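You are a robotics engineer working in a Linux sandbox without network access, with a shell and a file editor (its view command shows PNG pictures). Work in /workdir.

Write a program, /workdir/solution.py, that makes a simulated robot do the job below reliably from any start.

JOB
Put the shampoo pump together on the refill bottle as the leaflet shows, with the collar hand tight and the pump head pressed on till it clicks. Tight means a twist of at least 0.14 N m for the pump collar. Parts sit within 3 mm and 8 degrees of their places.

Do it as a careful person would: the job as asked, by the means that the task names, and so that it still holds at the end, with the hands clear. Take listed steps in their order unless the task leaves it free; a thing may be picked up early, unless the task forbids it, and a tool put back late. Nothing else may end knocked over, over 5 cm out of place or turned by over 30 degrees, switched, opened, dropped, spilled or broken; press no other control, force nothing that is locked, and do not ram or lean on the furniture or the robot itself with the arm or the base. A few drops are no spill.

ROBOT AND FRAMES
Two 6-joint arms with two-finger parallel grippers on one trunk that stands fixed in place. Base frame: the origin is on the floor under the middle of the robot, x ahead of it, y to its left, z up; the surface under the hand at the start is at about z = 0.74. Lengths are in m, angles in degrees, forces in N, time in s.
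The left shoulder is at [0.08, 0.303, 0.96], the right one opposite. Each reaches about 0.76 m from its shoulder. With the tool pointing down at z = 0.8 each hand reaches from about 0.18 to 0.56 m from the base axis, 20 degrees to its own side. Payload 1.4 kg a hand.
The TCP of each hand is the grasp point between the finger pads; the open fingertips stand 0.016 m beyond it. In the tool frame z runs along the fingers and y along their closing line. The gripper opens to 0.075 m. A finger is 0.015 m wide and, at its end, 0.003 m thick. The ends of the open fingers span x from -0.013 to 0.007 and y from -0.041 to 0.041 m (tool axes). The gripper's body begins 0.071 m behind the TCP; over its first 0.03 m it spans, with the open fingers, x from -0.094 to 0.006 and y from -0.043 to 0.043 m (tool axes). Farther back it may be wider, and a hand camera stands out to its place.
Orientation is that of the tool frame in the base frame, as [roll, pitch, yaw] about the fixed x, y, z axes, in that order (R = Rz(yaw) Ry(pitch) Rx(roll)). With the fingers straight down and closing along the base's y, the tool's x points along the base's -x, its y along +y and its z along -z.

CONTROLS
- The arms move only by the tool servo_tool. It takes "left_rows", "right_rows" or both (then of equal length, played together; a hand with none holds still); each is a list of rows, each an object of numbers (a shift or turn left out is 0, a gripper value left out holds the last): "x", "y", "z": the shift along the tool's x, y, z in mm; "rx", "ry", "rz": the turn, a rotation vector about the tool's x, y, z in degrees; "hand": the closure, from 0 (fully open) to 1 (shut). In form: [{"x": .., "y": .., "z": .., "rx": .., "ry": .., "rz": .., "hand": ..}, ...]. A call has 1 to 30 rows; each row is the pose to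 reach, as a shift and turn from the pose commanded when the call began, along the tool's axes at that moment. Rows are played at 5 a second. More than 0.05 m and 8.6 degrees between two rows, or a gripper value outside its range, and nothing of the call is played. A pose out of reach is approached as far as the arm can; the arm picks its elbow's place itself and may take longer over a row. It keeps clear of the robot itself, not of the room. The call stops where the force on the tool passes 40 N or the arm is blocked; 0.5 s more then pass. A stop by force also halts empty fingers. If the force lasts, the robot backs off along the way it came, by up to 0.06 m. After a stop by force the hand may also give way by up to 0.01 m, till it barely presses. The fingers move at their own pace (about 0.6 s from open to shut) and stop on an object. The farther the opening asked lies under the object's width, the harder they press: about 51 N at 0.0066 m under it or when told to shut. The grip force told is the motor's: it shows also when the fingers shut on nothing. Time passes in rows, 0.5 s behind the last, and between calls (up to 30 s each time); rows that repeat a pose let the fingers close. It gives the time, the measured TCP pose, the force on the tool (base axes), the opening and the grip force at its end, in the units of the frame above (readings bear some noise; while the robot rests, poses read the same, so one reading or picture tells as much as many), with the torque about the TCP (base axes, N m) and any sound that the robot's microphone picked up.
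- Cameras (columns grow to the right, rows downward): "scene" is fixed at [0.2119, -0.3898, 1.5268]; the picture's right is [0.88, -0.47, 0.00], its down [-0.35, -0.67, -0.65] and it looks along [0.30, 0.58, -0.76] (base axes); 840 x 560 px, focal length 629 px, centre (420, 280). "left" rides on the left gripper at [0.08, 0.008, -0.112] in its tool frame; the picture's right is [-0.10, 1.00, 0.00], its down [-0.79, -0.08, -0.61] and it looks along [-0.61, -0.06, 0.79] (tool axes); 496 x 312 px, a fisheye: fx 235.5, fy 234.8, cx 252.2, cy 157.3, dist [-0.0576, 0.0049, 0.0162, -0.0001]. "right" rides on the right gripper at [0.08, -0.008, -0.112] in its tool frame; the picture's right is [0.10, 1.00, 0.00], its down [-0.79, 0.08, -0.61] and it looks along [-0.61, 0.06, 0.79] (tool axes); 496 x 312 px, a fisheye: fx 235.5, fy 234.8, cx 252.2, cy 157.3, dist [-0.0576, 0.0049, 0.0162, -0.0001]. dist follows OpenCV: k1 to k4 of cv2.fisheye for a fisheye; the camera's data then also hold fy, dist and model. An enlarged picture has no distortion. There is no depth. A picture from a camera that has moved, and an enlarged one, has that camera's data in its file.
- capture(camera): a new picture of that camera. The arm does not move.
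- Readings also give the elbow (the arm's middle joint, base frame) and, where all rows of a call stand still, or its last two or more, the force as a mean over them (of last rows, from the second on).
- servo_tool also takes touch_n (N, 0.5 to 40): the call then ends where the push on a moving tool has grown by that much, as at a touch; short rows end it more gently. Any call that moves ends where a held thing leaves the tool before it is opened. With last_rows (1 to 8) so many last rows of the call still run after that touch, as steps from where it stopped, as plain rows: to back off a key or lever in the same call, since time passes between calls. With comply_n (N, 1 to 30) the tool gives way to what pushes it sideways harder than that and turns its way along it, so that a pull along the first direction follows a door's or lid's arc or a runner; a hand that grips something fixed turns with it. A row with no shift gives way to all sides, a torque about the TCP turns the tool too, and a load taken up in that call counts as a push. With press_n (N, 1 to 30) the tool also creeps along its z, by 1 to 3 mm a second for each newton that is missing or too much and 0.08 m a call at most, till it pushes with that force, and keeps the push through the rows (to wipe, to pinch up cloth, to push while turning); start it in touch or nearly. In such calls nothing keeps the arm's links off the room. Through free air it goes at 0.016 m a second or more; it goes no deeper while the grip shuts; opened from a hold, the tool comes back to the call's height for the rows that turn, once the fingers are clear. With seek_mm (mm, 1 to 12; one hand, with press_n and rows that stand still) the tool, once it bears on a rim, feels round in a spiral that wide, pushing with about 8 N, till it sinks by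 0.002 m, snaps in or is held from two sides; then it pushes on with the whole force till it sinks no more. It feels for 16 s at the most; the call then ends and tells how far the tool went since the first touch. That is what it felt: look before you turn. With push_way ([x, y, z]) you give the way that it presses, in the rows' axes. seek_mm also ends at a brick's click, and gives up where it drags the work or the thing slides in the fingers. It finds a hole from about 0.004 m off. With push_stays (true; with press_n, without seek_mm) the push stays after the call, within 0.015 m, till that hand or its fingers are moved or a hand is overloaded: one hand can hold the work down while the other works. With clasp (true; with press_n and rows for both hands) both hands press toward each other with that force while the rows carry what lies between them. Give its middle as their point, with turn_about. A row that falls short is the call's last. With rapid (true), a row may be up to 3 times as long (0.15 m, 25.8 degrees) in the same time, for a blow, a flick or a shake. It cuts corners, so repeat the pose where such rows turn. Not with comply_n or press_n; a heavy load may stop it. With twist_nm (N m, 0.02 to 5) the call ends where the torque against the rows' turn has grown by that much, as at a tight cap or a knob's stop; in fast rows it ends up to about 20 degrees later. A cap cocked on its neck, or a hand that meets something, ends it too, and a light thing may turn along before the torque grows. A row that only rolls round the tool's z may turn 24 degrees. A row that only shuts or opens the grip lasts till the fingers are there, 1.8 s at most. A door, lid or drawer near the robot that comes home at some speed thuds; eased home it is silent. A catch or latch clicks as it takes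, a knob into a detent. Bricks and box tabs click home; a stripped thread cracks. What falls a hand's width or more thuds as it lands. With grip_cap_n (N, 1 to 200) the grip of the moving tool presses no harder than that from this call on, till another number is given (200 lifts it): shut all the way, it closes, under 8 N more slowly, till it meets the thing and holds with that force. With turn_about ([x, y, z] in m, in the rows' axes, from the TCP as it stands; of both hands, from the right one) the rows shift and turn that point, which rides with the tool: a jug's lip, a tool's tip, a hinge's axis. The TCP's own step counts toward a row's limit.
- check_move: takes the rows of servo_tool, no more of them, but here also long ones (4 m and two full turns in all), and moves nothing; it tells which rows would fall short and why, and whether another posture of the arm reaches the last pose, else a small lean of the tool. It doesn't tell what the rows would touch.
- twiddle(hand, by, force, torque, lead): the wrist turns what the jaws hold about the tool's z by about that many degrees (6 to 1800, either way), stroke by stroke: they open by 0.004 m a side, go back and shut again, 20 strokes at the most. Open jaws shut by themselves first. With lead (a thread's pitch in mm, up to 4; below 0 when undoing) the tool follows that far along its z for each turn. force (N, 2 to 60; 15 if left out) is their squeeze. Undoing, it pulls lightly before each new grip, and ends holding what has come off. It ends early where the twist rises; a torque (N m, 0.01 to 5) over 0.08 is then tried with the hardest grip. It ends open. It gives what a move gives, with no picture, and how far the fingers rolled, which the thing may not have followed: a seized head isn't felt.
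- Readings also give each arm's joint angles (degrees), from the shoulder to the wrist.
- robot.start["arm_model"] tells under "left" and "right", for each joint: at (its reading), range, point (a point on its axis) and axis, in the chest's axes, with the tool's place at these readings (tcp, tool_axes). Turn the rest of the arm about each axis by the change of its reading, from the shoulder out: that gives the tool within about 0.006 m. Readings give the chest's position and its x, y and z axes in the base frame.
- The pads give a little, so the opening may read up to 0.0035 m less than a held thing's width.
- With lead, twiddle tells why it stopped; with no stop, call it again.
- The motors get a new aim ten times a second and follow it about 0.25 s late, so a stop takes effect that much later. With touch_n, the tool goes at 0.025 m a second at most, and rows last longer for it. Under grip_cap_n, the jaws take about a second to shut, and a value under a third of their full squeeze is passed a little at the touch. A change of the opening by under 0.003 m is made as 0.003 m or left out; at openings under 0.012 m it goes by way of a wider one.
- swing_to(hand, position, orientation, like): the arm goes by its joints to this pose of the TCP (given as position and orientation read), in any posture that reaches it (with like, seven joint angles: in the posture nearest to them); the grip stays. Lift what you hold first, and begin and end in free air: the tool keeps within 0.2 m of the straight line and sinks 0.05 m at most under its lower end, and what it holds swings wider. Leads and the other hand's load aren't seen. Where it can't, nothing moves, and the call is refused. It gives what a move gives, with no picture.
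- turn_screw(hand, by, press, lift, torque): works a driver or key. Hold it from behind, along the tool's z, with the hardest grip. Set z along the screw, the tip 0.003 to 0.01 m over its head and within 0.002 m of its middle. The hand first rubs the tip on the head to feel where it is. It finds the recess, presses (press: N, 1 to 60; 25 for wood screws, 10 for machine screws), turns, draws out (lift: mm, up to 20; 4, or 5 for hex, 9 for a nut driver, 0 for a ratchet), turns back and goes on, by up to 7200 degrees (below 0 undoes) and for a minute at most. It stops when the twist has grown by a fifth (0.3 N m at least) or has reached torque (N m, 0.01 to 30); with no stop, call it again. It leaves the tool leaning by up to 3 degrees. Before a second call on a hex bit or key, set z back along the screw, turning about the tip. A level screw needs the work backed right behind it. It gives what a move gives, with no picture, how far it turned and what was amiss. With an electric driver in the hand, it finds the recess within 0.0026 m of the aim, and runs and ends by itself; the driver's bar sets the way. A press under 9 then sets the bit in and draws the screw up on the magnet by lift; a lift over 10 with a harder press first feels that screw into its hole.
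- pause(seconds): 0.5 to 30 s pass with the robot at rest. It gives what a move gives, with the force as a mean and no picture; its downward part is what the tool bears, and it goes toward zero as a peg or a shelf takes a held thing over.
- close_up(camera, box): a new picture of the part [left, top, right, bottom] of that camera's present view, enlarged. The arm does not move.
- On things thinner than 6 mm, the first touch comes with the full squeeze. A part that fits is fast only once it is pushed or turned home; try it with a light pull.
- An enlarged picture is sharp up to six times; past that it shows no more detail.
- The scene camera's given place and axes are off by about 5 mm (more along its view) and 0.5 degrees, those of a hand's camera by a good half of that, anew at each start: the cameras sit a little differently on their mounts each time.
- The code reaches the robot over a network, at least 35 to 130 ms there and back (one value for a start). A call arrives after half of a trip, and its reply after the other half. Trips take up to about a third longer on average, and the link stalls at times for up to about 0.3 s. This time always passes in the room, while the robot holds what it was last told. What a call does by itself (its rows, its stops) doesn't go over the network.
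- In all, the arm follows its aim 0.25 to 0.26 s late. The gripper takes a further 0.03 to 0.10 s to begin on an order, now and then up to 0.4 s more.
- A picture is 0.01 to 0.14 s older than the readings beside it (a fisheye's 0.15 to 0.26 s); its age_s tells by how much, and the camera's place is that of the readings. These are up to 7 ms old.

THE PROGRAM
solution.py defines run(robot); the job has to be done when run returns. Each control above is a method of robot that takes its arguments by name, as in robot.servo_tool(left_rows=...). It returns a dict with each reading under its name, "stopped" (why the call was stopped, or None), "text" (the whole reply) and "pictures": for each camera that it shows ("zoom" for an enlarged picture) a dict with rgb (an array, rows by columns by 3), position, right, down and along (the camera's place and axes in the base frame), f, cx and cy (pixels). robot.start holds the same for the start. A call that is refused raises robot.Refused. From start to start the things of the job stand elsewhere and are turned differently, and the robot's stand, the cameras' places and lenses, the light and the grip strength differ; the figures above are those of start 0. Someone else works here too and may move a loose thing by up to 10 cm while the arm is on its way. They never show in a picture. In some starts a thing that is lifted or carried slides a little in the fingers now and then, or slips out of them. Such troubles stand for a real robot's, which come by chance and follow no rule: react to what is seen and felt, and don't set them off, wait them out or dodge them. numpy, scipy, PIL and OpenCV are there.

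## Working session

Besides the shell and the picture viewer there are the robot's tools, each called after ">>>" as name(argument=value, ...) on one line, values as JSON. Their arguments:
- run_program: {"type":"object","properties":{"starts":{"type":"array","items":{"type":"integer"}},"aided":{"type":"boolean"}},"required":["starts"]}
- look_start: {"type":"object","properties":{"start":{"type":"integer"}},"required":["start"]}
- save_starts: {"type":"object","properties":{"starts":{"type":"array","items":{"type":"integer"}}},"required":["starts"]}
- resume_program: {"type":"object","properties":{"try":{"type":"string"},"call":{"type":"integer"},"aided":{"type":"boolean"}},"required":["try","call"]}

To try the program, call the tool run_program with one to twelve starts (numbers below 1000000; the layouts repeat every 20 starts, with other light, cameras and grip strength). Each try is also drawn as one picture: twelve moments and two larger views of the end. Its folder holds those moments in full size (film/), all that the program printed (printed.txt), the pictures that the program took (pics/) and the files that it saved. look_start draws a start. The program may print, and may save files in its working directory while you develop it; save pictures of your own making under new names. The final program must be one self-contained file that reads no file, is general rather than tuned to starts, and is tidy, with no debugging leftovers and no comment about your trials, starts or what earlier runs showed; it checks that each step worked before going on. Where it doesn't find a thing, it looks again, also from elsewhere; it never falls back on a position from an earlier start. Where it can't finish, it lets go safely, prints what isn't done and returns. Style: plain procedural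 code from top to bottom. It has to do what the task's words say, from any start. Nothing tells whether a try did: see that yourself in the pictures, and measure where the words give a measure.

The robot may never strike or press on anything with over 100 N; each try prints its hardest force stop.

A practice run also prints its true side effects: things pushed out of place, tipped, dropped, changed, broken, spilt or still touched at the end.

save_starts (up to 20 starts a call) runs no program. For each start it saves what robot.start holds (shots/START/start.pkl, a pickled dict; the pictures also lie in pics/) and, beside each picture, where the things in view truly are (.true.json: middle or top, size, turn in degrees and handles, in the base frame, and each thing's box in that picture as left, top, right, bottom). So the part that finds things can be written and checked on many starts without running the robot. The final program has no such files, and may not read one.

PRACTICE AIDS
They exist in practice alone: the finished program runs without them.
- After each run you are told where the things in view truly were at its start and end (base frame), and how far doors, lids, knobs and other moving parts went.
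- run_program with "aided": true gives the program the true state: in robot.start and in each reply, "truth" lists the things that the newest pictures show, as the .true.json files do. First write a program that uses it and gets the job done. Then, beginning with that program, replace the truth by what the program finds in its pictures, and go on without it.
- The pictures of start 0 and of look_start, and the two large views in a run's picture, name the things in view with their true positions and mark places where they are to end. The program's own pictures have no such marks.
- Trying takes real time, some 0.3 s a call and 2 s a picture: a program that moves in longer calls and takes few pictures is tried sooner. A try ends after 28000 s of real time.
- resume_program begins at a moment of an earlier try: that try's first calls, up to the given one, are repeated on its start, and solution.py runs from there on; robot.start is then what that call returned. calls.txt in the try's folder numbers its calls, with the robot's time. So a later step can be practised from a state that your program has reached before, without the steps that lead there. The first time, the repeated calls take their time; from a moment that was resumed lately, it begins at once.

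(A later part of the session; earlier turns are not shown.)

```bash
cd /workdir && ls runs/ | tail -30; sed -n 1,400p runs/013_start1/log.txt | cut -c1-260 | awk '$1>=150' | head -150
```

```text
011_start0
011_start1
011_start10
011_start16
011_start5
011_start9
012_start0
012_start1
012_start10
012_start12
012_start16
012_start2
012_start3
012_start4
012_start6
012_start7
012_start8
012_start9
013_start0
013_start1
013_start10
013_start11
013_start13
013_start16
013_start3
013_start4
013_start6
013_start7
013_start8
013_start9
152 193s measure seal {seal: 0.91, bottle: 0.48} held [-0.13 -0.13  0.06 -0.13  0.09  0.05] base [-0.61 -0.41 -1.96 -0.    0.    0.  ]
152 193s   lowered to 116.00 <[ -0.7  -0.2 119.9] z[0.01 0.   1.  ] y-1> off 0.70 [0.20, 0.40, 3.50]
152 193s    TRUTH seal [379.   6. 864.] tilt 1 yaw 109.00 z [118. 129.] age 0 
152 193s    TRUTH bottle [379.   7. 801.] tilt 0 yaw -68.00 z [  0. 122.] age 0 err [-0.35 -1.47  0.04] tilt 0.00 
153 195s PROBLEM the seal does not go in
165 219s   candidate bottle <[382.4   1.7 740. ] z[0. 0. 1.] y106> 0.20 <[381.    2.4 741.9] z[ 0.01 -0.    1.  ] y106> 0.65
165 219s found bottle <[381.    2.4 741.9] z[ 0.01 -0.    1.  ] y106> 0.65
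165 219s    TRUTH bottle [379.   7. 801.] tilt 0 yaw -68.00 z [  0. 122.] age 0 err [-1.09  1.39  1.89] tilt 0.00 
168 232s watch True 10 [  4.24  31.55 102.69  46.47  17.41 -37.58]
170 232s measure seal {seal: 0.86, bottle: 0.71} held [ 0.35  0.19 -0.24  0.06 -0.19  0.04] base [-0.13 -3.92 -0.38  0.04  0.01  0.  ]
170 232s   miss [ 0.52 -2.61 -3.52] 0.25
177 242s measure seal {seal: 0.84, bottle: 0.71} held [-0.32 -0.15  0.23  0.04  0.03 -0.05] base [ 0.51  0.82  0.61 -0.01  0.02  0.  ]
177 242s   miss [ 1.69 -0.28  1.29] 0.46
182 248s measure seal {seal: 0.82, bottle: 0.70} held [-0.02  0.01  0.05  0.03 -0.01 -0.02] base [ 0.23 -0.08 -0.07 -0.01  0.01  0.  ]
182 248s   miss [ 0.45 -0.5   1.11] 0.16
185 251s measure seal {seal: 0.92, bottle: 0.49} held [-0.21 -0.12  0.12 -0.11  0.1   0.02] base [-0.59 -0.25 -1.63 -0.05 -0.02 -0.  ]
185 251s   lowered to 116.00 <[ -0.7  -0.5 119.2] z[ 0. -0.  1.] y-0> off 0.87 [0.30, -0.90, 5.20]
185 251s    TRUTH seal [379.   6. 863.] tilt 0 yaw 110.00 z [118. 129.] age 0 
185 251s    TRUTH bottle [379.   7. 801.] tilt 0 yaw -68.00 z [  0. 122.] age 0 err [-0.98 -1.97  0.41] tilt 0.00 
190 256s inspect seal {seal: 0.91, bottle: 0.64} <[ -0.1  -0.7 118.6] z[ 0.   -0.01  1.  ] y0> base [ 0.12  0.58 -0.45  0.01  0.09 -0.  ]
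190 256s    TRUTH seal [379.   6. 861.] tilt 0 yaw 111.00 z [116. 127.] age 0 err [-0.29 -1.22  3.49] tilt 0.55 
190 256s    TRUTH bottle [379.   7. 801.] tilt 0 yaw -68.00 z [  0. 122.] age 0 err [-0.78 -1.4  -0.04] tilt 0.00 
190 256s PROBLEM the seal is not in its place
202 280s   candidate bottle <[383.    1.6 737. ] z[0. 0. 1.] y104> 0.20 <[381.2   2.6 741.3] z[ 0. -0.  1.] y104> 0.68
202 280s found bottle <[381.2   2.6 741.3] z[ 0. -0.  1.] y104> 0.68
202 280s    TRUTH bottle [379.   7. 801.] tilt 0 yaw -68.00 z [  0. 122.] age 0 err [-0.87  1.59  1.27] tilt 0.00 
208 293s   candidate seal <[409.9 -30.1 737.1] z[-0.  0.  1.] y21> 0.11 <[409.9 -30.1 737.1] z[-0.  0.  1.] y21> 0
208 293s   candidate seal <[376.7 -30.9 737. ] z[0. 0. 1.] y-78> 0.10 <[377.6 -30.4 736.9] z[0.01 0.01 1.  ] y-78> 0
208 293s   candidate seal <[409.3 -31.4 748. ] z[-0. -0. -1.] y-15> 0.11 <[409.3 -31.4 748. ] z[-0.  0. -1.] y-15> 0
208 293s   candidate seal <[409.8  -5.3 748. ] z[-0.  0. -1.] y-14> 0.10 <[409.8  -5.3 748. ] z[-0.  0. -1.] y-14> 0
208 293s found seal None 0
214 308s   candidate seal <[394.1  -3.3 737. ] z[0. 0. 1.] y14> 0.08 <[392.9  -4.2 736.9] z[-0.02 -0.02  1.  ] y14> 0.22
214 308s   candidate seal <[387.8 -10.1 748. ] z[-0. -0. -1.] y-62> 0.08 <[387.5  -9.7 748.2] z[-0.   -0.01 -1.  ] y-62> 0.09
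214 308s   candidate seal <[403.5   2.7 748. ] z[ 0. -0. -1.] y13> 0.07 <[403.4   2.7 748. ] z[ 0.  0. -1.] y13> 0.05
214 308s found seal <[392.9  -4.2 736.9] z[-0.02 -0.02  1.  ] y14> 0.22
221 324s   candidate seal <[259.8 121.5 741.1] z[-0.25  0.14  0.96] y112> 0.08 <[259.9 121.5 741.1] z[-0.25  0.13  0.96] y112> 0.00
221 324s   candidate seal <[382.  -12.8 737. ] z[0. 0. 1.] y-49> 0.08 <[381.3 -12.4 736.7] z[-0.02 -0.01  1.  ] y-49> 0.17
221 324s   candidate seal <[394.8  10.9 748. ] z[ 0.  0. -1.] y42> 0.09 <[394.7  10.8 748. ] z[ 0.  0. -1.] y42> 0.00
221 324s   candidate seal <[381.7 -11.6 748. ] z[-0. -0. -1.] y-63> 0.08 <[381.1 -10.7 747.9] z[ 0.01  0.02 -1.  ] y-63> 0.32
221 324s found seal <[381.1 -10.7 747.9] z[ 0.01  0.02 -1.  ] y-63> 0.32
227 336s   candidate seal <[383.7  15.5 737.1] z[-0.    0.01  1.  ] y108> 0.10 <[383.7  15.3 737.1] z[-0.  0.  1.] y108> 0.02
227 336s   candidate seal <[388.6  -5.2 737. ] z[0. 0. 1.] y-22> 0.09 <[388.6  -5.2 737. ] z[0. 0. 1.] y-22> 0
227 336s   candidate seal <[375.3  12.4 748. ] z[-0. -0. -1.] y103> 0.09 <[376.8  11.  748.3] z[ 0.01 -0.01 -1.  ] y103> 0
227 336s   candidate seal <[389.2  -6.  748. ] z[-0. -0. -1.] y-77> 0.09 <[388.1  -4.2 748.5] z[ 0.01  0.   -1.  ] y-77> 0
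227 336s found seal <[383.7  15.3 737.1] z[-0.  0.  1.] y108> 0.02
233 347s   candidate seal <[404.8 -19.9 737. ] z[-0.  0.  1.] y29> 0.08 <[404.9 -20.2 737.1] z[-0.    0.01  1.  ] y29> 0.15
233 347s   candidate seal <[188.5 214.3 742.7] z[-0.28  0.29  0.92] y69> 0.08 <[188.5 214.2 742.7] z[-0.28  0.29  0.91] y69> 0.00
233 347s   candidate seal <[380.4  17.2 748. ] z[-0.  0. -1.] y130> 0.08 <[380.8  16.2 748.2] z[-0.    0.01 -1.  ] y130> 0.08
233 347s   candidate seal <[405.2 -18.5 748. ] z[-0.  0. -1.] y97> 0.08 <[405.5 -17.9 748.1] z[ 0.    0.01 -1.  ] y97> 0.14
233 347s found seal <[404.9 -20.2 737.1] z[-0.    0.01  1.  ] y29> 0.15
240 361s   candidate seal <[406.7  13.1 737.2] z[0. 0. 1.] y97> 0.10 <[406.6  13.1 737.2] z[0. 0. 1.] y97> 0.00
240 361s   candidate seal <[429.1  14.4 737. ] z[0. 0. 1.] y95> 0.09 <[429.   14.3 736.9] z[-0. -0.  1.] y95> 0.03
240 361s   candidate seal <[422.   14.2 748. ] z[ 0. -0. -1.] y85> 0.08 <[422.2  14.4 748.1] z[ 0.01  0.   -1.  ] y85> 0.02
240 361s   candidate seal <[396.3  -2.5 748. ] z[-0.  0. -1.] y-105> 0.08 <[396.4  -2.5 748. ] z[ 0. -0. -1.] y-105> 0.02
240 361s found seal <[429.   14.3 736.9] z[-0. -0.  1.] y95> 0.03
247 379s   candidate seal <[405.5 216.9 742.9] z[-0.3  -0.27  0.91] y133> 0.09 <[405.5 216.9 742.9] z[-0.3  -0.27  0.91] y133> 0
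247 379s   candidate seal <[407.7 -35.3 737. ] z[-0. -0.  1.] y79> 0.08 <[407.7 -35.2 737. ] z[ 0. -0.  1.] y79> 0.01
247 379s   candidate seal <[407.9 -20.7 748. ] z[ 0.  0. -1.] y-17> 0.09 <[407.7 -20.8 748.1] z[ 0.01 -0.   -1.  ] y-17> 0.02
247 379s   candidate seal <[400.6 -36.2 757.5] z[ 0.36  0.05 -0.93] y-123> 0.08 <[400.6 -36.2 757.5] z[ 0.37  0.05 -0.93] y-123> 0.01
247 379s found seal <[407.7 -20.8 748.1] z[ 0.01 -0.   -1.  ] y-17> 0.02
255 401s   candidate seal <[ 419.9 -235.4  737. ] z[-0. -0.  1.] y-75> 0.10 <[ 419.4 -236.5  737.6] z[-0.01 -0.03  1.  ] y-75> 0.50
255 401s   candidate seal <[ 401.2 -237.2  743.5] z[0.38 0.13 0.91] y-48> 0.10 <[ 401.2 -237.2  743.5] z[0.38 0.13 0.91] y-48> 0
255 401s   candidate seal <[ 405.9 -231.4  748. ] z[-0.  0. -1.] y9> 0.10 <[ 405.2 -232.9  748.6] z[ 0.01  0.02 -1.  ] y9> 0.25
255 401s   candidate seal <[ 562.4 -234.2  748.1] z[ 0.  0. -1.] y-89> 0.10 <[ 562.4 -234.2  748.1] z[ 0.  0. -1.] y-89> 0
255 401s found seal <[ 419.4 -236.5  737.6] z[-0.01 -0.03  1.  ] y-75> 0.50
261 416s   candidate seal <[ 389.9 -209.3  737. ] z[0. 0. 1.] y-161> 0.06 <[ 389.2 -209.5  736.7] z[-0.01  0.01  1.  ] y-161> 0.00
261 416s   candidate seal <[ 390.5 -265.6  737. ] z[0. 0. 1.] y-71> 0.06 <[ 390.  -265.6  737. ] z[0. 0. 1.] y-71> 0.00
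261 416s   candidate seal <[ 447.6 -265.7  748.1] z[ 0.  0. -1.] y-108> 0.06 <[ 450.1 -265.4  747.7] z[ 0.05 -0.01 -1.  ] y-108> 0.06
261 416s   candidate seal <[ 390.7 -210.7  748. ] z[ 0.  0. -1.] y165> 0.05 <[ 390.8 -210.6  747.9] z[-0.   -0.01 -1.  ] y165> 0.00
261 416s found seal <[ 450.1 -265.4  747.7] z[ 0.05 -0.01 -1.  ] y-108> 0.06
268 430s   candidate seal <[432.  166.2 748.8] z[ 0.28 -0.2   0.94] y9> 0.07 <[431.4 167.6 749. ] z[ 0.42 -0.26  0.87] y11> 0.11
268 430s   candidate seal <[430.7 188.7 751.6] z[ 0.33 -0.09  0.94] y171> 0.07 <[428.6 189.7 751.7] z[ 0.45 -0.18  0.88] y172> 0.11
268 430s   candidate seal <[437.4 162.9 759.1] z[-0.33  0.24 -0.91] y-33> 0.08 <[437.2 164.1 758.2] z[-0.41  0.26 -0.87] y-33> 0.10
268 430s   candidate seal <[436.7 183.4 763.7] z[-0.29  0.28 -0.91] y-167> 0.07 <[437.1 184.  762. ] z[-0.52  0.35 -0.78] y-161> 0.18
268 430s found seal <[437.1 184.  762. ] z[-0.52  0.35 -0.78] y-161> 0.18
275 445s   candidate seal <[ 434.  -425.8  737. ] z[0. 0. 1.] y16> 0.07 <[ 434.1 -425.9  737. ] z[ 0. -0.  1.] y16> 0.02
275 445s   candidate seal <[ 181.9 -391.9  754.7] z[ 0.4  -0.07  0.91] y21> 0.06 <[ 182.2 -391.8  754.7] z[ 0.41 -0.07  0.91] y21> 0.02
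275 445s   candidate seal <[ 430.2 -425.5  748.1] z[ 0.01 -0.   -1.  ] y-89> 0.06 <[ 430.3 -425.5  748.1] z[ 0. -0. -1.] y-89> 0.02
275 445s   candidate seal <[ 379.6 -425.5  748. ] z[ 0. -0. -1.] y-81> 0.06 <[ 379.7 -425.4  748. ] z[ 0.  0. -1.] y-81> 0.01
275 445s found seal <[ 182.2 -391.8  754.7] z[ 0.41 -0.07  0.91] y21> 0.02
279 462s    SAID servo_tool the left forearm leant on something, up to 10 N
280 463s    SAID servo_tool the left forearm leant on something, up to 13 N
282 463s REFUSED servo_tool row 1 steps farther than a row can; nothing moved
282 463s PROBLEM row 1 steps farther than a row can; nothing moved
285 467s    SAID servo_tool the left forearm leant on something, up to 21 N | stops so far: 1 | stopped in row 7 (left hand): the arm was blocked; the commanded pose is now the measured one
287 474s    SAID servo_tool stops so far: 1
288 475s    SAID servo_tool stops so far: 1
289 478s    SAID servo_tool stops so far: 1
291 483s    SAID servo_tool stops so far: 1
293 486s    SAID servo_tool stops so far: 1
294 486s   candidate bottle <[382.5  -0.5 737. ] z[0. 0. 1.] y109> 0.23 <[382.1  -1.7 739.7] z[0. 0. 1.] y109> 0.53
294 486s found bottle <[382.1  -1.7 739.7] z[0. 0. 1.] y109> 0.53
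294 486s    TRUTH bottle [379.   7. 801.] tilt 0 yaw -68.00 z [  0. 122.] age 0 err [ 0.05 -2.7  -0.27] tilt 0.00 
295 490s    SAID servo_tool stops so far: 1
296 492s    SAID servo_tool stops so far: 1
298 496s    SAID servo_tool stops so far: 1
300 500s    SAID servo_tool stops so far: 1
301 500s   candidate seal <[ 384.6 -266.2  751.6] z[0.37 0.16 0.92] y129> 0.06 <[ 384.3 -266.2  751.5] z[0.37 0.16 0.92] y129> 0.00
301 500s   candidate seal <[ 389.5 -209.1  737. ] z[ 0. -0.  1.] y-164> 0.06 <[ 389.4 -209.   737. ] z[-0. -0.  1.] y-164> 0.00
301 500s   candidate seal <[ 386.6 -264.9  764. ] z[ 0.37 -0.16 -0.91] y-112> 0.06 <[ 387.2 -264.5  764.5] z[ 0.39 -0.15 -0.91] y-112> 0.01
301 500s   candidate seal <[ 389.8 -265.   748. ] z[ 0. -0. -1.] y-105> 0.06 <[ 390.1 -264.9  748.1] z[-0.  0. -1.] y-105> 0.00
301 500s found seal <[ 387.2 -264.5  764.5] z[ 0.39 -0.15 -0.91] y-112> 0.01
302 504s    SAID servo_tool stops so far: 1
304 508s    SAID servo_tool stops so far: 1
306 513s    SAID servo_tool stops so far: 1
307 513s   candidate seal <[ 542.7 -118.7  737. ] z[0. 0. 1.] y3> 0.10 <[ 542.5 -118.9  736.8] z[0.01 0.01 1.  ] y3> 0.14
307 513s   candidate seal <[ 542.  -138.8  737.6] z[ 0.02 -0.01  1.  ] y48> 0.08 <[ 541.8 -138.9  737.2] z[ 0.01 -0.01  1.  ] y48> 0.16
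307 513s   candidate seal <[ 534.2 -114.2  749.3] z[ 0.04 -0.03 -1.  ] y83> 0.10 <[ 533.4 -114.   748.9] z[ 0.01 -0.02 -1.  ] y83> 0.24
307 513s   candidate seal <[ 543.5 -134.3  750.9] z[ 0.05 -0.01 -1.  ] y-11> 0.08 <[ 542.9 -134.5  750.1] z[ 0.04 -0.04 -1.  ] y-11> 0.20
307 513s found seal <[ 533.4 -114.   748.9] z[ 0.01 -0.02 -1.  ] y83> 0.24
308 520s    SAID servo_tool stops so far: 1
309 526s    SAID servo_tool stops so far: 1
311 533s    SAID servo_tool stops so far: 1
313 540s    SAID servo_tool stops so far: 1
314 543s    SAID servo_tool stops so far: 1
314 543s   off left [ 38.97  77.41  21.57  66.18  59.88 100.6 ] [ 39.    73.83  27.64  63.45  59.67 100.37]
314 543s PROBLEM the left arm did not get through
317 546s    SAID servo_tool stops so far: 1
318 551s    SAID servo_tool stops so far: 1
319 554s    SAID servo_tool stops so far: 1
321 558s    SAID servo_tool stops so far: 1
323 561s    SAID servo_tool stops so far: 1
324 561s   candidate bottle <[381.6   2.7 737. ] z[0. 0. 1.] y95> 0.19 <[381.3   3.  741. ] z[ 0. -0.  1.] y95> 0.53
324 561s found bottle <[381.3   3.  741. ] z[ 0. -0.  1.] y95> 0.53
324 561s    TRUTH bottle [379.   7. 801.] tilt 0 yaw -68.00 z [  0. 122.] age 0 err [-0.77  1.96  0.96] tilt 0.00 
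325 565s    SAID servo_tool stops so far: 1
327 569s    SAID servo_tool stops so far: 1
329 574s    SAID servo_tool stops so far: 1
330 574s   candidate seal <[ 446.3 -209.1  737. ] z[0. 0. 1.] y108> 0.06 <[ 447.5 -208.7  737.5] z[ 0.03 -0.    1.  ] y108> 0.02
330 574s   candidate seal <[ 389.9 -209.3  737. ] z[0. 0. 1.] y-161> 0.06 <[ 390.1 -208.8  737.2] z[-0. -0.  1.] y-161> 0.00
330 574s   candidate seal <[ 390.7 -265.5  748. ] z[-0.  0. -1.] y162> 0.06 <[ 390.5 -265.7  748. ] z[-0.01  0.01 -1.  ] y162> 0.00
330 574s   candidate seal <[ 446.1 -265.1  748. ] z[ 0. -0. -1.] y-87> 0.06 <[ 447.5 -265.3  747.8] z[-0.    0.01 -1.  ] y-87> 0.04
330 574s found seal <[ 447.5 -265.3  747.8] z[-0.    0.01 -1.  ] y-87> 0.04
331 578s    SAID servo_tool stops so far: 1
333 583s    SAID servo_tool stops so far: 1
335 588s    SAID servo_tool stops so far: 1
336 588s   candidate seal <[ 530.1 -113.8  737. ] z[0. 0. 1.] y-87> 0.09 <[ 530.7 -114.1  736.7] z[0.01 0.   1.  ] y-87> 0.11
336 588s   candidate seal <[ 542.7 -131.6  739.8] z[0.02 0.2  0.98] y11> 0.09 <[ 542.8 -131.4  740. ] z[0.   0.2  0.98] y11> 0.17
336 588s   candidate seal <[ 546.9 -113.6  759.5] z[-0.39  0.1  -0.91] y67> 0.09 <[ 546.1 -113.8  758.2] z[-0.39 -0.01 -0.92] y70> 0.23
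336 588s   candidate seal <[ 530.5 -113.5  761. ] z[-0.08  0.1  -0.99] y59> 0.08 <[ 532.  -114.7  760.1] z[-0.09  0.08 -0.99] y59> 0.29
336 588s found seal <[ 532.  -114.7  760.1] z[-0.09  0.08 -0.99] y59> 0.29
337 592s    SAID servo_tool stops so far: 1
338 597s    SAID servo_tool stops so far: 1
340 605s    SAID servo_tool stops so far: 1
342 612s    SAID servo_tool stops so far: 1
343 615s    SAID servo_tool stops so far: 1
344 615s   candidate seal <[ 542.8 -169.9  737.1] z[-0.  0.  1.] y30> 0.10 <[ 542.8 -169.9  737.1] z[-0.  0.  1.] y30> 0
344 615s   candidate seal <[ 544.  -116.4  746.8] z[0.03 0.34 0.94] y10> 0.09 <[ 544.  -116.4  746.8] z[0.03 0.34 0.94] y10> 0.00
344 615s   candidate seal <[ 542.  -154.8  748.1] z[ 0. -0. -1.] y175> 0.10 <[ 542.  -154.8  748.1] z[ 0. -0. -1.] y175> 0
344 615s   candidate seal <[ 542.9 -201.4  748. ] z[-0.  0. -1.] y177> 0.09 <[ 542.9 -201.3  748. ] z[-0. -0. -1.] y177> 0.00
```

```bash
cd /workdir && cat runs/013_start8/log.txt | cut -c1-260 | head -190
```

```text
7 4s mount left {-1: 0.45, 1: 0.49} [ 4.98 -2.04  2.9  -0.   -0.   -0.  ]
10 4s mount right {-1: 0.46, 1: 0.28} [ 4.67  2.48 -2.41  0.   -0.    0.  ]
82 55s calibration 476 [  6  13  17  81 126 198 202 115  15 175 174 120 249  15 131  72 222  76 123  24] 0.15 [-1.1  -0.25 -0.52  1.92 -2.65 -1.05  0.17 -0.23 -0.71  0.03  0.06  0.09  2.33  0.55 -0.79  0.11 -0.06  0.  ] [ 0.5  -0.13 -0.64  0.1   0.29 -0.12 -0.
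82 55s   board <[ 502.5 -107.5  740. ] z[0. 0. 1.] y-84> -84.50 1.72
82 55s   board <[530.  267.5 740. ] z[0. 0. 1.] y-94> -93.50 1.64
82 55s   next 0.72
82 55s   candidate bottle <[509.6 118.4 737. ] z[0. 0. 1.] y36> 0.27 <[509.2 119.8 739.8] z[ 0.01 -0.    1.  ] y36> 0.72
82 55s found bottle <[509.2 119.8 739.8] z[ 0.01 -0.    1.  ] y36> 0.72
82 55s   candidate collar <[564.1 -31.3 740.8] z[ 0.17 -0.    0.99] y-73> 0.44 <[562.9 -33.5 745.3] z[0.21 0.18 0.96] y-71> 0.87
82 55s   candidate collar <[579.7 -45.1 759.7] z[-0.69  0.73  0.  ] y-137> 0.47 <[577.9 -43.2 761.7] z[-0.71  0.71 -0.04] y-135> 0.47
82 55s   candidate collar <[551.4 -16.  760. ] z[ 0.75 -0.66  0.02] y-130> 0.45 <[552.4 -18.8 762.2] z[ 0.78 -0.62 -0.01] y-129> 0.51
82 55s   candidate collar <[571.2 -24.4 777.9] z[-0.23 -0.33 -0.91] y-91> 0.45 <[570.  -27.6 778.1] z[-0.21 -0.19 -0.96] y-93> 0.71
82 55s found collar <[562.9 -33.5 745.3] z[0.21 0.18 0.96] y-71> 0.87
82 55s   candidate piston <[ 434.4 -147.7  748.9] z[-0.01 -0.02  1.  ] y26> 0.58 <[ 433.9 -148.   748.2] z[ 0.01 -0.    1.  ] y26> 0.88
82 55s found piston <[ 433.9 -148.   748.2] z[ 0.01 -0.    1.  ] y26> 0.88
82 55s   candidate seal <[431.  199.3 741.5] z[0. 0. 1.] y42> 0.69 <[431.  198.7 742.4] z[-0.06  0.01  1.  ] y42> 0.75
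82 55s   candidate seal <[430.4 199.2 755.2] z[ 0.  0. -1.] y17> 0.67 <[429.3 200.9 758.6] z[ 0.11 -0.18 -0.98] y17> 0.49
82 55s found seal <[431.  198.7 742.4] z[-0.06  0.01  1.  ] y42> 0.75
82 55s   candidate barrel <[560.4 299.9 751.8] z[-0.78 -0.61  0.15] y65> 0.53 <[563.6 301.4 751.9] z[-0.79 -0.61  0.12] y69> 0.85
82 55s   candidate barrel <[414.2 168.8 782.8] z[ 0.7   0.69 -0.19] y-46> 0.41 <[405.3 179.7 779.4] z[ 0.78  0.6  -0.17] y-53> 0.32
82 55s found barrel <[563.6 301.4 751.9] z[-0.79 -0.61  0.12] y69> 0.85
82 55s   candidate head <[ 479.5 -175.2  749. ] z[0. 0. 1.] y-71> 0.60 <[ 479.7 -174.5  746.9] z[-0.01 -0.    1.  ] y-69> 0.76
82 55s   candidate head <[ 480.5 -172.2  749.2] z[-0.07 -0.4   0.91] y97> 0.51 <[ 478.8 -173.8  747.5] z[ 0.01 -0.04  1.  ] y90> 0.51
82 55s   candidate head <[ 466.4 -178.8  759.4] z[0.97 0.22 0.06] y-78> 0.61 <[ 465.5 -179.1  761.6] z[ 0.96  0.28 -0.02] y-74> 0.43
82 55s   candidate head <[ 492.8 -170.4  763.8] z[-0.9  -0.42 -0.08] y-66> 0.59 <[ 495.4 -169.5  762. ] z[-0.95 -0.3   0.11] y-72> 0.45
82 55s   candidate head <[ 474.  -174.6  775.1] z[ 0.37 -0.07 -0.93] y-72> 0.58 <[ 475.1 -174.9  776.4] z[ 0.33  0.03 -0.94] y-70> 0.50
82 55s   candidate head <[ 481.7 -173.8  775.2] z[-0.21 -0.12 -0.97] y-124> 0.51 <[ 476.9 -176.1  777. ] z[ 0.17  0.09 -0.98] y-127> 0.29
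82 55s found head <[ 479.7 -174.5  746.9] z[-0.01 -0.    1.  ] y-69> 0.76
82 55s   candidate spring <[466.3 271.3 748.2] z[-0.23  0.34  0.91] y72> 0.30 <[471.2 264.4 741.8] z[-0.28  0.44  0.85] y70> 0.37
82 55s   candidate spring <[453.4 280.8 749.1] z[ 0.39 -0.07  0.92] y92> 0.29 <[453.6 283.8 747.7] z[ 0.49 -0.25  0.84] y87> 0.50
82 55s   candidate spring <[450.1 287.6 760.3] z[ 0.74 -0.67 -0.08] y-133> 0.38 <[448.5 286.1 758.8] z[ 0.89 -0.45 -0.04] y-117> 0.55
82 55s found spring <[448.5 286.1 758.8] z[ 0.89 -0.45 -0.04] y-117> 0.55
82 55s   candidate ball <[494. 386. 740.] z[0. 0. 1.] y0> 0.23 <[492.7 384.5 741.6] z[ 0. -0.  1.] y-0> 0.71
82 55s   candidate ball <[489.5 383.  748. ] z[0. 0. 1.] y0> 0.18 <[491.7 384.2 743.3] z[ 0. -0.  1.] y0> 0.71
82 55s   candidate ball <[ 504.5 -197.5  740. ] z[0. 0. 1.] y0> 0.05 <[ 502.4 -191.8  740.4] z[-0.  0.  1.] y-0> 0.25
82 55s found ball <[492.7 384.5 741.6] z[ 0. -0.  1.] y-0> 0.71
82 55s level [ 0.23 -0.24 -0.5 ] {bottle: -0.27, collar: -0.03, piston: 0.66, seal: 0.39, barrel: -0.52, head: -0.37, spring: -0.16, ball: 0.76}
82 55s survey errors {valve board: [ 1.5   0.35 -0.  ], plunger board: [ 0.51  1.63 -0.  ], bottle: [-0.66 -0.12 -0.15], collar: [-0.39  0.34  0.5 ], piston: [-0.69 -0.67  0.67], seal: [ 0.05 -0.91  0.89], barrel: [-0.2  -0.3   0.35], head: [ 0.21  0.57 -0.01]
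82 55s CHECKPOINT survey
87 100s refit bottle 0.60 [-0.21 -3.83  0.12  0.   -0.    0.  ]
89 102s refit bottle 0.73 [ 0.24  0.34 -0.05 -0.   -0.    0.  ]
90 104s at grasp [-1.78  0.05 -1.89  0.33  0.43 -0.18]
91 106s gripped 37.00 30.00
91 106s carry 10 0
96 117s refit bottle 0.68 [ 0.35  2.68  0.32 -0.   -0.   -0.  ]
96 117s CHECKPOINT reach
97 124s grasp seal 15.26 [left, <[-2.7  1.5 20.1] z[ 0.15 -0.09 -0.98] y150>, 37, 53.00]
100 131s refit seal 0.94 [-0.13 -1.71  0.33  0.21 -0.14  0.02]
102 133s refit seal 0.96 [-0.13 -0.2  -0.17 -0.03  0.17 -0.  ]
103 135s at grasp [-0.79  0.66 -0.71  0.2   0.17  0.1 ]
104 137s gripped 36.60 10.70
107 147s watch True 9 [ 20.76 -13.96 155.87 -20.66  55.47 -13.26]
109 147s measure seal {seal: 0.85, bottle: 0.76} held [ 0.11 -0.23 -0.04  0.11 -0.3  -0.12] base [-1.28  1.46  1.24  0.05  0.06 -0.  ]
109 147s   miss [ 0.    2.36 -2.86] 0.48
113 151s measure seal {seal: 0.85, bottle: 0.73} held [-0.19 -0.04  0.13  0.15  0.05 -0.09] base [ 1.14  1.64  0.41 -0.01  0.03  0.  ]
113 151s   miss [ 1.45  1.92 -0.46] 0.25
118 156s measure seal {seal: 0.87, bottle: 0.74} held [ 0.04  0.03  0.04 -0.04 -0.    0.03] base [-0.2  -0.69  0.01 -0.01  0.02  0.  ]
118 156s   miss [-0.27 -0.25  1.48] 0.15
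121 160s measure seal {seal: 0.95, bottle: 0.71} held [-0.02 -0.01  0.12  0.   -0.63  0.03] base [-1.06 -0.95  0.22 -0.01  0.01 -0.  ]
121 160s   lowered to 116.00 <[  0.4  -0.  117.5] z[-0.01  0.01  1.  ] y0> off 0.44 [1.60, -0.20, 3.60]
121 160s    TRUTH seal [389.   5. 863.] tilt 1 yaw 6.00 z [118. 129.] age 0 
121 160s    TRUTH bottle [388.   4. 801.] tilt 0 yaw -96.00 z [  0. 122.] age 0 err [-1.   -0.76  2.19] tilt 0.00 
126 165s inspect seal {seal: 0.94, bottle: 0.65} <[ -0.2   0.6 116.6] z[-0.  0.  1.] y-0> base [ 1.43  0.97 -0.09 -0.21 -0.14  0.  ]
126 165s    TRUTH seal [388.   5. 862.] tilt 0 yaw 6.00 z [116. 127.] age 0 err [ 0.28 -0.57  1.59] tilt 0.00 
126 165s    TRUTH bottle [388.   4. 801.] tilt 0 yaw -96.00 z [  0. 122.] age 0 err [0.28 0.43 2.09] tilt 0.00 
126 165s CHECKPOINT seal
128 173s grasp barrel 9.34 [left, <[  8.3  -2.2 108.2] z[-0.91  0.24 -0.34] y165>, 24.50, 40.50]
131 180s refit barrel 0.87 [-0.2  -2.06 -0.04 -0.1   0.07 -0.17]
133 182s refit barrel 0.84 [-0.18  2.46  0.15  0.06  0.03  0.28]
134 184s at grasp [-0.89  0.88 -1.47  0.08  0.36  0.14]
135 186s gripped 23.00 23.90
138 200s watch True 27 [ 12.81  31.09 105.89  20.71  21.11 -11.88]
140 200s measure barrel {barrel: 0.81, seal: 0.90} held [-0.17 -0.2   0.19 -0.02  0.19 -0.07] base [-2.64 -0.28 -1.21 -0.14  0.05 -0.  ]
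140 200s   miss [-3.31  0.35 -0.84] 0.34
143 204s measure barrel {barrel: 0.71, seal: 0.88} held [-0.02  0.46 -0.05  0.24  0.01  0.03] base [ 0.16 -0.7  -0.44 -0.    0.01  0.  ]
143 204s   miss [ 1.43 -0.22 -0.26] 0.49
146 209s measure barrel {barrel: 0.90, seal: 0.79} held [ 0.61  1.52  0.13  0.63 -0.27  0.04] base [ 1.98  0.8   0.42  0.02  0.   -0.  ]
146 209s   lowered to 33.50 <[ 1.5  0.2 34.9] z[-0.02  0.01  1.  ] y45> off 0.66 [0.50, 0.00, 2.90]
146 209s    TRUTH barrel [388.   4. 840.] tilt 1 yaw -50.00 z [ 34. 166.] age 0 
146 209s    TRUTH bottle [388.   4. 801.] tilt 0 yaw -96.00 z [  0. 122.] age 0 err [-0.21  0.28  0.86] tilt 0.00 
151 214s inspect barrel {barrel: 0.82, bottle: 0.59} <[-0.2 -0.3  7.6] z[ 0. -0.  1.] y-0> base [0.11 0.84 1.53 0.03 0.03 0.  ]
151 214s    TRUTH barrel [389.   4. 813.] tilt 0 yaw -41.00 z [  8. 139.] age 0 err [-1.08  1.08  2.89] tilt 0.00 
151 214s    TRUTH bottle [388.   4. 801.] tilt 0 yaw -96.00 z [  0. 122.] age 0 err [-0.07  1.09  2.39] tilt 0.00 
151 214s CHECKPOINT barrel
153 223s grasp ball 8.05 [left, <[-0.9  0.5 18. ] z[ 0. -0. -1.] y150>, 13, 29.00]
156 229s refit ball 0.75 [ 0.96  1.63 -0.05 -0.    0.   -0.  ]
158 231s refit ball 0.81 [ 0.04 -0.16 -0.06 -0.   -0.   -0.  ]
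159 233s at grasp [ 0.03 -1.07 -1.1  -0.01 -0.04 -0.01]
160 236s gripped 11.70 17.30
163 248s watch True 3 [  3.35  46.82  82.92  71.64  18.04 -10.67]
165 248s measure ball {ball: 0.71, barrel: 0.83} held [ 0.44  0.42  0.65 -0.   -0.   -0.  ] base [ 0.17 -4.    0.35 -0.04  0.09  0.  ]
165 248s   miss [ 2.54 -2.94 -1.38] 0.71
168 250s measure ball {ball: 0.74, barrel: 0.84} held [ 0.01  0.02  0.22 -0.    0.   -0.  ] base [ 0.37  0.09 -0.24 -0.03  0.04 -0.  ]
168 250s   miss [-1.44  2.06 -2.43] 0.62
171 251s measure ball {ball: 0.82, barrel: 0.84} held [-0.03 -0.02  0.11 -0.   -0.   -0.  ] base [ 0.4   1.19 -0.24 -0.04  0.03  0.  ]
171 251s   miss [ 0.93 -0.49  0.97] 0.49
174 254s measure ball {ball: 0.64, barrel: 0.88} held [-0.4  -0.27  0.52 -0.   -0.   -0.  ] base [ 0.57 -0.23 -0.17 -0.02  0.08  0.  ]
174 254s   lowered to 139.00 <[ -0.4   0.9 138.8] z[-0. -0.  1.] y-150> off 1.03 [1.70, -3.40, 3.20]
174 254s    TRUTH ball [388.   4. 883.] tilt 12 yaw -1.00 z [135. 151.] age 0 
174 254s    TRUTH bottle [388.   4. 801.] tilt 0 yaw -96.00 z [  0. 122.] age 0 err [ 1.99 -1.59  2.09] tilt 0.00 
177 258s    TRUTH ball [390.   5. 827.] tilt 24 yaw -2.00 z [79. 96.] age 0 err [-0.02 -2.6   2.09] tilt 0.00 
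177 258s    TRUTH bottle [388.   4. 801.] tilt 0 yaw -96.00 z [  0. 122.] age 0 err [ 1.99 -1.59  2.09] tilt 0.00 
177 258s CHECKPOINT ball
184 276s   candidate spring <[462.3 274.9 739.6] z[0.28 0.07 0.96] y3> 0.29 <[456.3 272.6 739.7] z[0.45 0.11 0.89] y2> 0.39
184 276s   candidate spring <[450.2 286.3 755.2] z[ 0.81 -0.59  0.01] y-126> 0.38 <[449.5 284.3 754.1] z[ 0.9  -0.43  0.  ] y-115> 0.52
184 276s found spring <[449.5 284.3 754.1] z[ 0.9  -0.43  0.  ] y-115> 0.52
184 276s    TRUTH spring [468. 276. 757.] tilt 90 yaw -115.00 z [ 5. 28.] age 0 err [ 1.93 -0.9  -2.88] tilt 89.82 
185 280s grasp spring 5.41 [left, <[ 1.8  6.8 30.2] z[-0.2  -0.74 -0.64] y-105>, 17.80, 33.80]
188 286s refit spring 0.58 [ 2.84 -0.76  0.05  0.25  0.46 -1.83]
190 287s refit spring 0.62 [ 1.69 -0.95  0.57 -0.34 -0.65  0.81]
191 289s at grasp [ 0.15 -0.64 -1.2  -0.08 -0.17 -0.3 ]
192 292s gripped 17.70 5.40
195 308s watch True 6 [ 13.14  24.3   87.88  63.05  37.56 -78.14]
197 308s measure spring {spring: 0.61, barrel: 0.81} held [-1.61  0.74  4.    2.34 -0.5  -1.33] base [-1.41 -1.86 -1.17 -0.09 -0.03  0.  ]
197 308s   miss [-0.7  -1.88 -9.61] 2.38
202 314s measure spring {spring: 0.64, barrel: 0.82} held [-0.18 -0.16  1.49  0.01 -0.82  0.21] base [ 0.26  0.68 -0.72 -0.03  0.01  0.  ]
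202 314s   miss [ 0.7   1.26 -1.19] 0.73
207 319s measure spring {spring: 0.66, barrel: 0.82} held [ 0.43 -0.49  0.8  -0.52 -1.22 -3.73] base [ 0.7   0.62  0.54 -0.03  0.01  0.  ]
207 319s   miss [0.15 1.14 0.29] 1.13
210 325s measure spring {spring: 0.59, barrel: 0.80} held [-0.4   0.59 -2.32  0.86  2.15 -0.08] base [ 0.2  -0.47  0.66 -0.02 -0.02 -0.  ]
210 325s   lowered to 128.00 <[  0.   0. 128.] z[ 0.02 -0.03  1.  ] y85> off 0.05 [0.60, -0.70, 1.80]
210 325s    TRUTH spring [390.   4. 883.] tilt 3 yaw -174.00 z [128. 159.] age 0 
210 325s    TRUTH bottle [388.   4. 801.] tilt 0 yaw -96.00 z [  0. 122.] age 0 err [ 1.68 -2.22  1.4 ] tilt 0.00 
215 331s inspect spring {spring: 0.27, barrel: 0.89} <[ -1.   -7.2 146.5] z[-0.04  0.26  0.97] y91> base [ 0.33  0.33  1.3  -0.04  0.03 -0.  ]
215 331s    TRUTH spring [390.   4. 850.] tilt 0 yaw 176.00 z [ 95. 125.] age 0 err [-0.32 -2.22  1.3 ] tilt 0.00 
215 331s    TRUTH bottle [388.   4. 801.] tilt 0 yaw -96.00 z [  0. 122.] age 0 err [ 1.68 -2.22  1.4 ] tilt 0.00 
215 331s CHECKPOINT spring
218 347s grasp piston 15.89 [right, <[ 0.7  0.7 52.5] z[-0.12 -0.12 -0.98] y-135>, 11.80, 27.80]
221 353s refit piston 0.79 [-1.79  2.71  0.04  1.39 -0.01  0.  ]
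223 355s refit piston 0.70 [ 0.53 -1.14 -0.04  0.58 -0.07 -0.  ]
224 357s at grasp [-1.49 -0.58 -0.25  0.08  0.07  0.2 ]
225 360s gripped 11.00 21.00
228 373s watch True 22 [ 13.81  29.8  103.32  23.89  24.16 -12.75]
230 373s measure piston {piston: 0.92, barrel: 0.86} held [-0.5   2.18  0.27  2.14  0.66  0.06] base [-0.48  3.66 -0.09 -0.1  -0.02 -0.  ]
230 373s   miss [ 0.56  1.89 -1.44] 2.16
236 380s measure piston {piston: 0.89, barrel: 0.80} held [-0.02  0.09  0.14  0.03  0.03 -0.01] base [ 0.38 -0.5  -0.08 -0.    0.01  0.  ]
236 380s   miss [ 0.3  -0.92 -1.17] 0.25
239 384s measure piston {piston: 0.76, barrel: 0.81} held [ 0.45 -0.87  0.22 -1.1  -0.6   0.07] base [ 0.69 -0.32 -0.51 -0.01  0.02 -0.  ]
239 384s   lowered to 125.00 <[ -0.4  -0.8 124.7] z[0.01 0.02 1.  ] y-150> off 0.93 [2.00, 1.70, 4.50]
239 384s    TRUTH piston [390.   5. 890.] tilt 0 yaw 134.00 z [125. 175.] age 0 
239 384s    TRUTH bottle [388.   4. 801.] tilt 0 yaw -96.00 z [  0. 122.] age 0 err [2.3  0.87 0.72] tilt 0.00 
244 388s inspect piston {piston: 0.89, barrel: 0.85} <[ -0.6  -0.5 124.8] z[0.01 0.01 1.  ] y0> base [ 0.9  -0.75  1.6  -0.05 -0.   -0.  ]
244 388s    TRUTH piston [390.   4. 890.] tilt 0 yaw 134.00 z [125. 175.] age 0 err [0.12 0.48 0.49] tilt 0.89 
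244 388s    TRUTH bottle [388.   4. 801.] tilt 0 yaw -96.00 z [  0. 122.] age 0 err [3.2  0.17 2.32] tilt 0.00 
244 388s CHECKPOINT piston
246 397s grasp collar 14.98 [left, <[-4.6 -2.6 26.7] z[ 0.56  0.32 -0.77] y-150>, 45.80, 61.80]
249 402s refit collar 0.79 [ 0.07 -3.22  0.86 -0.   -0.1  -0.05]
251 404s refit collar 0.76 [ 0.07  0.42  0.08  0.07 -0.06 -0.  ]
252 406s at grasp [-1.29  0.45 -1.19 -0.02  0.12 -0.19]
253 409s gripped 44.40 19.80
256 419s watch True 27 [10.69 46.62 86.23 46.05 16.66 13.06]
258 419s measure collar {collar: 0.94, barrel: 0.82} held [-0.33 -0.05  0.18 -0.16  0.22  0.25] base [-1.33 -2.1   0.52 -0.02  0.02 -0.  ]
258 419s   miss [-2.98 -1.06  1.03] 0.48
261 422s measure collar {collar: 0.94, barrel: 0.80} held [-0.19 -0.01  0.02 -0.04  0.1   0.15] base [-0.31 -0.17 -0.82 -0.11  0.04  0.  ]
261 422s   miss [-0.   -0.87  0.46] 0.26
264 427s measure collar {collar: 0.81, barrel: 0.33} held [0.1  0.21 0.   0.04 0.   0.01] base [-4.34  1.74  1.35  0.34 -0.57 -0.01]
264 427s PROBLEM the barrel is not where it was
276 457s   candidate bottle <[376.   16.6 737. ] z[0. 0. 1.] y119> 0.18 <[376.3  18.  740.3] z[-0. -0.  1.] y119> 0.72
276 457s found bottle <[376.3  18.  740.3] z[-0. -0.  1.] y119> 0.72
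276 457s    TRUTH bottle [383.  14. 801.] tilt 0 yaw -96.00 z [  0. 122.] age 0 err [-1.28  1.67  0.25] tilt 0.00 
279 471s watch True 27 [12.36 44.14 91.59 38.32 16.72 18.54]
281 471s measure collar {collar: 0.89, barrel: 0.80} held [-0.03  0.1  -0.09  0.07  0.11  0.11] base [ 2.07 -5.13  1.76  0.03  0.05 -0.  ]
281 471s   miss [-0.28 -3.5   1.3 ] 0.47
284 473s measure collar {collar: 0.91, barrel: 0.83} held [ 0.04 -0.09  0.   -0.03 -0.09 -0.09] base [-0.27  0.02 -0.14 -0.01  0.   -0.  ]
284 473s   miss [-0.38 -0.24 -0.12] 0.09
287 476s measure collar {collar: 0.94, barrel: 0.81} held [-0.05  0.05  0.03 -0.01  0.08  0.08] base [ 0.2  -0.01 -0.41 -0.09  0.05 -0.  ]
287 476s   miss [ 0.99  0.72 -0.62] 0.24
291 479s measure collar {collar: 0.94, barrel: 0.81} held [-0.07 -0.03 -0.04  0.04  0.04  0.06] base [ 0.57  0.47  0.51 -0.04  0.01 -0.  ]
291 479s   miss [0.89 0.16 0.48] 0.21
294 484s measure collar {collar: 0.89, barrel: 0.84} held [ 0.21  1.06  0.21  1.23 -0.19  0.37] base [-0.97 -0.85 -1.83  0.02  0.04  0.  ]
294 484s   lowered to 117.00 <[  0.6 -12.2 140.1] z[0.01 0.06 1.  ] y-180> off 10.48 [1.70, -0.30, 10.70]
294 484s    TRUTH collar [391.   3. 898.] tilt 3 yaw 109.00 z [139. 177.] age 0 
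294 484s    TRUTH bottle [383.  14. 801.] tilt 0 yaw -96.00 z [  0. 122.] age 0 err [ 0.64 -3.64  0.16] tilt 0.00 
297 486s measure collar {collar: 0.89, barrel: 0.80} held [-0.08 -0.44 -0.17  0.02  0.02 -0.06] base [-0.05 -0.1   2.28 -0.05  0.04  0.  ]
297 486s   miss [-6.42  8.75  6.04] 3.16
302 492s measure collar {collar: 0.93, barrel: 0.76} held [-0.01 -0.01  0.06  0.01  0.03  0.02] base [ 0.04  0.82 -0.43 -0.04  0.01  0.  ]
302 492s   miss [0.15 0.95 1.01] 0.21
305 496s measure collar {collar: 0.86, barrel: 0.85} held [ 0.23  0.82  0.14  0.65 -0.26  0.15] base [-0.63 -1.12 -1.89  0.05  0.05 -0.  ]
305 496s   lowered to 117.00 <[ -0.9 -11.9 140.5] z[0.01 0.07 1.  ] y-180> off 9.86 [2.70, 0.70, 8.90]
305 496s    TRUTH collar [389.   2. 898.] tilt 4 yaw 108.00 z [139. 178.] age 0 
305 496s    TRUTH bottle [383.  14. 801.] tilt 0 yaw -96.00 z [  0. 122.] age 0 err [ 0.23 -3.95  0.11] tilt 0.00 
308 498s measure collar {collar: 0.91, barrel: 0.82} held [-0.1  -0.56 -0.16 -0.12 -0.07 -0.14] base [ 0.25  0.21  1.87 -0.06  0.03  0.  ]
308 498s   miss [-5.49  9.18  4.69] 4.10
315 508s measure collar {collar: 0.93, barrel: 0.79} held [-0.06 -0.05  0.03  0.15  0.14  0.11] base [-1.14  2.67  0.04 -0.06 -0.   -0.  ]
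315 508s   miss [-0.65  3.09  0.82] 0.38
322 518s measure collar {collar: 0.93, barrel: 0.76} held [0.04 0.12 0.03 0.03 0.02 0.02] base [ 0.14  0.43 -0.11 -0.03  0.01  0.  ]
322 518s   miss [-0.52  0.24 -0.29] 0.05
325 523s measure collar {collar: 0.86, barrel: 0.81} held [ 0.12  0.65  0.09  0.23 -0.08  0.16] base [-0.87 -1.45 -1.72  0.03  0.04 -0.  ]
325 523s   lowered to 117.00 <[ -0.8 -11.5 140.5] z[0.01 0.07 1.  ] y-180> off 9.54 [1.60, 0.40, 9.00]
325 523s    TRUTH collar [388.   5. 898.] tilt 4 yaw 108.00 z [139. 178.] age 0 
```

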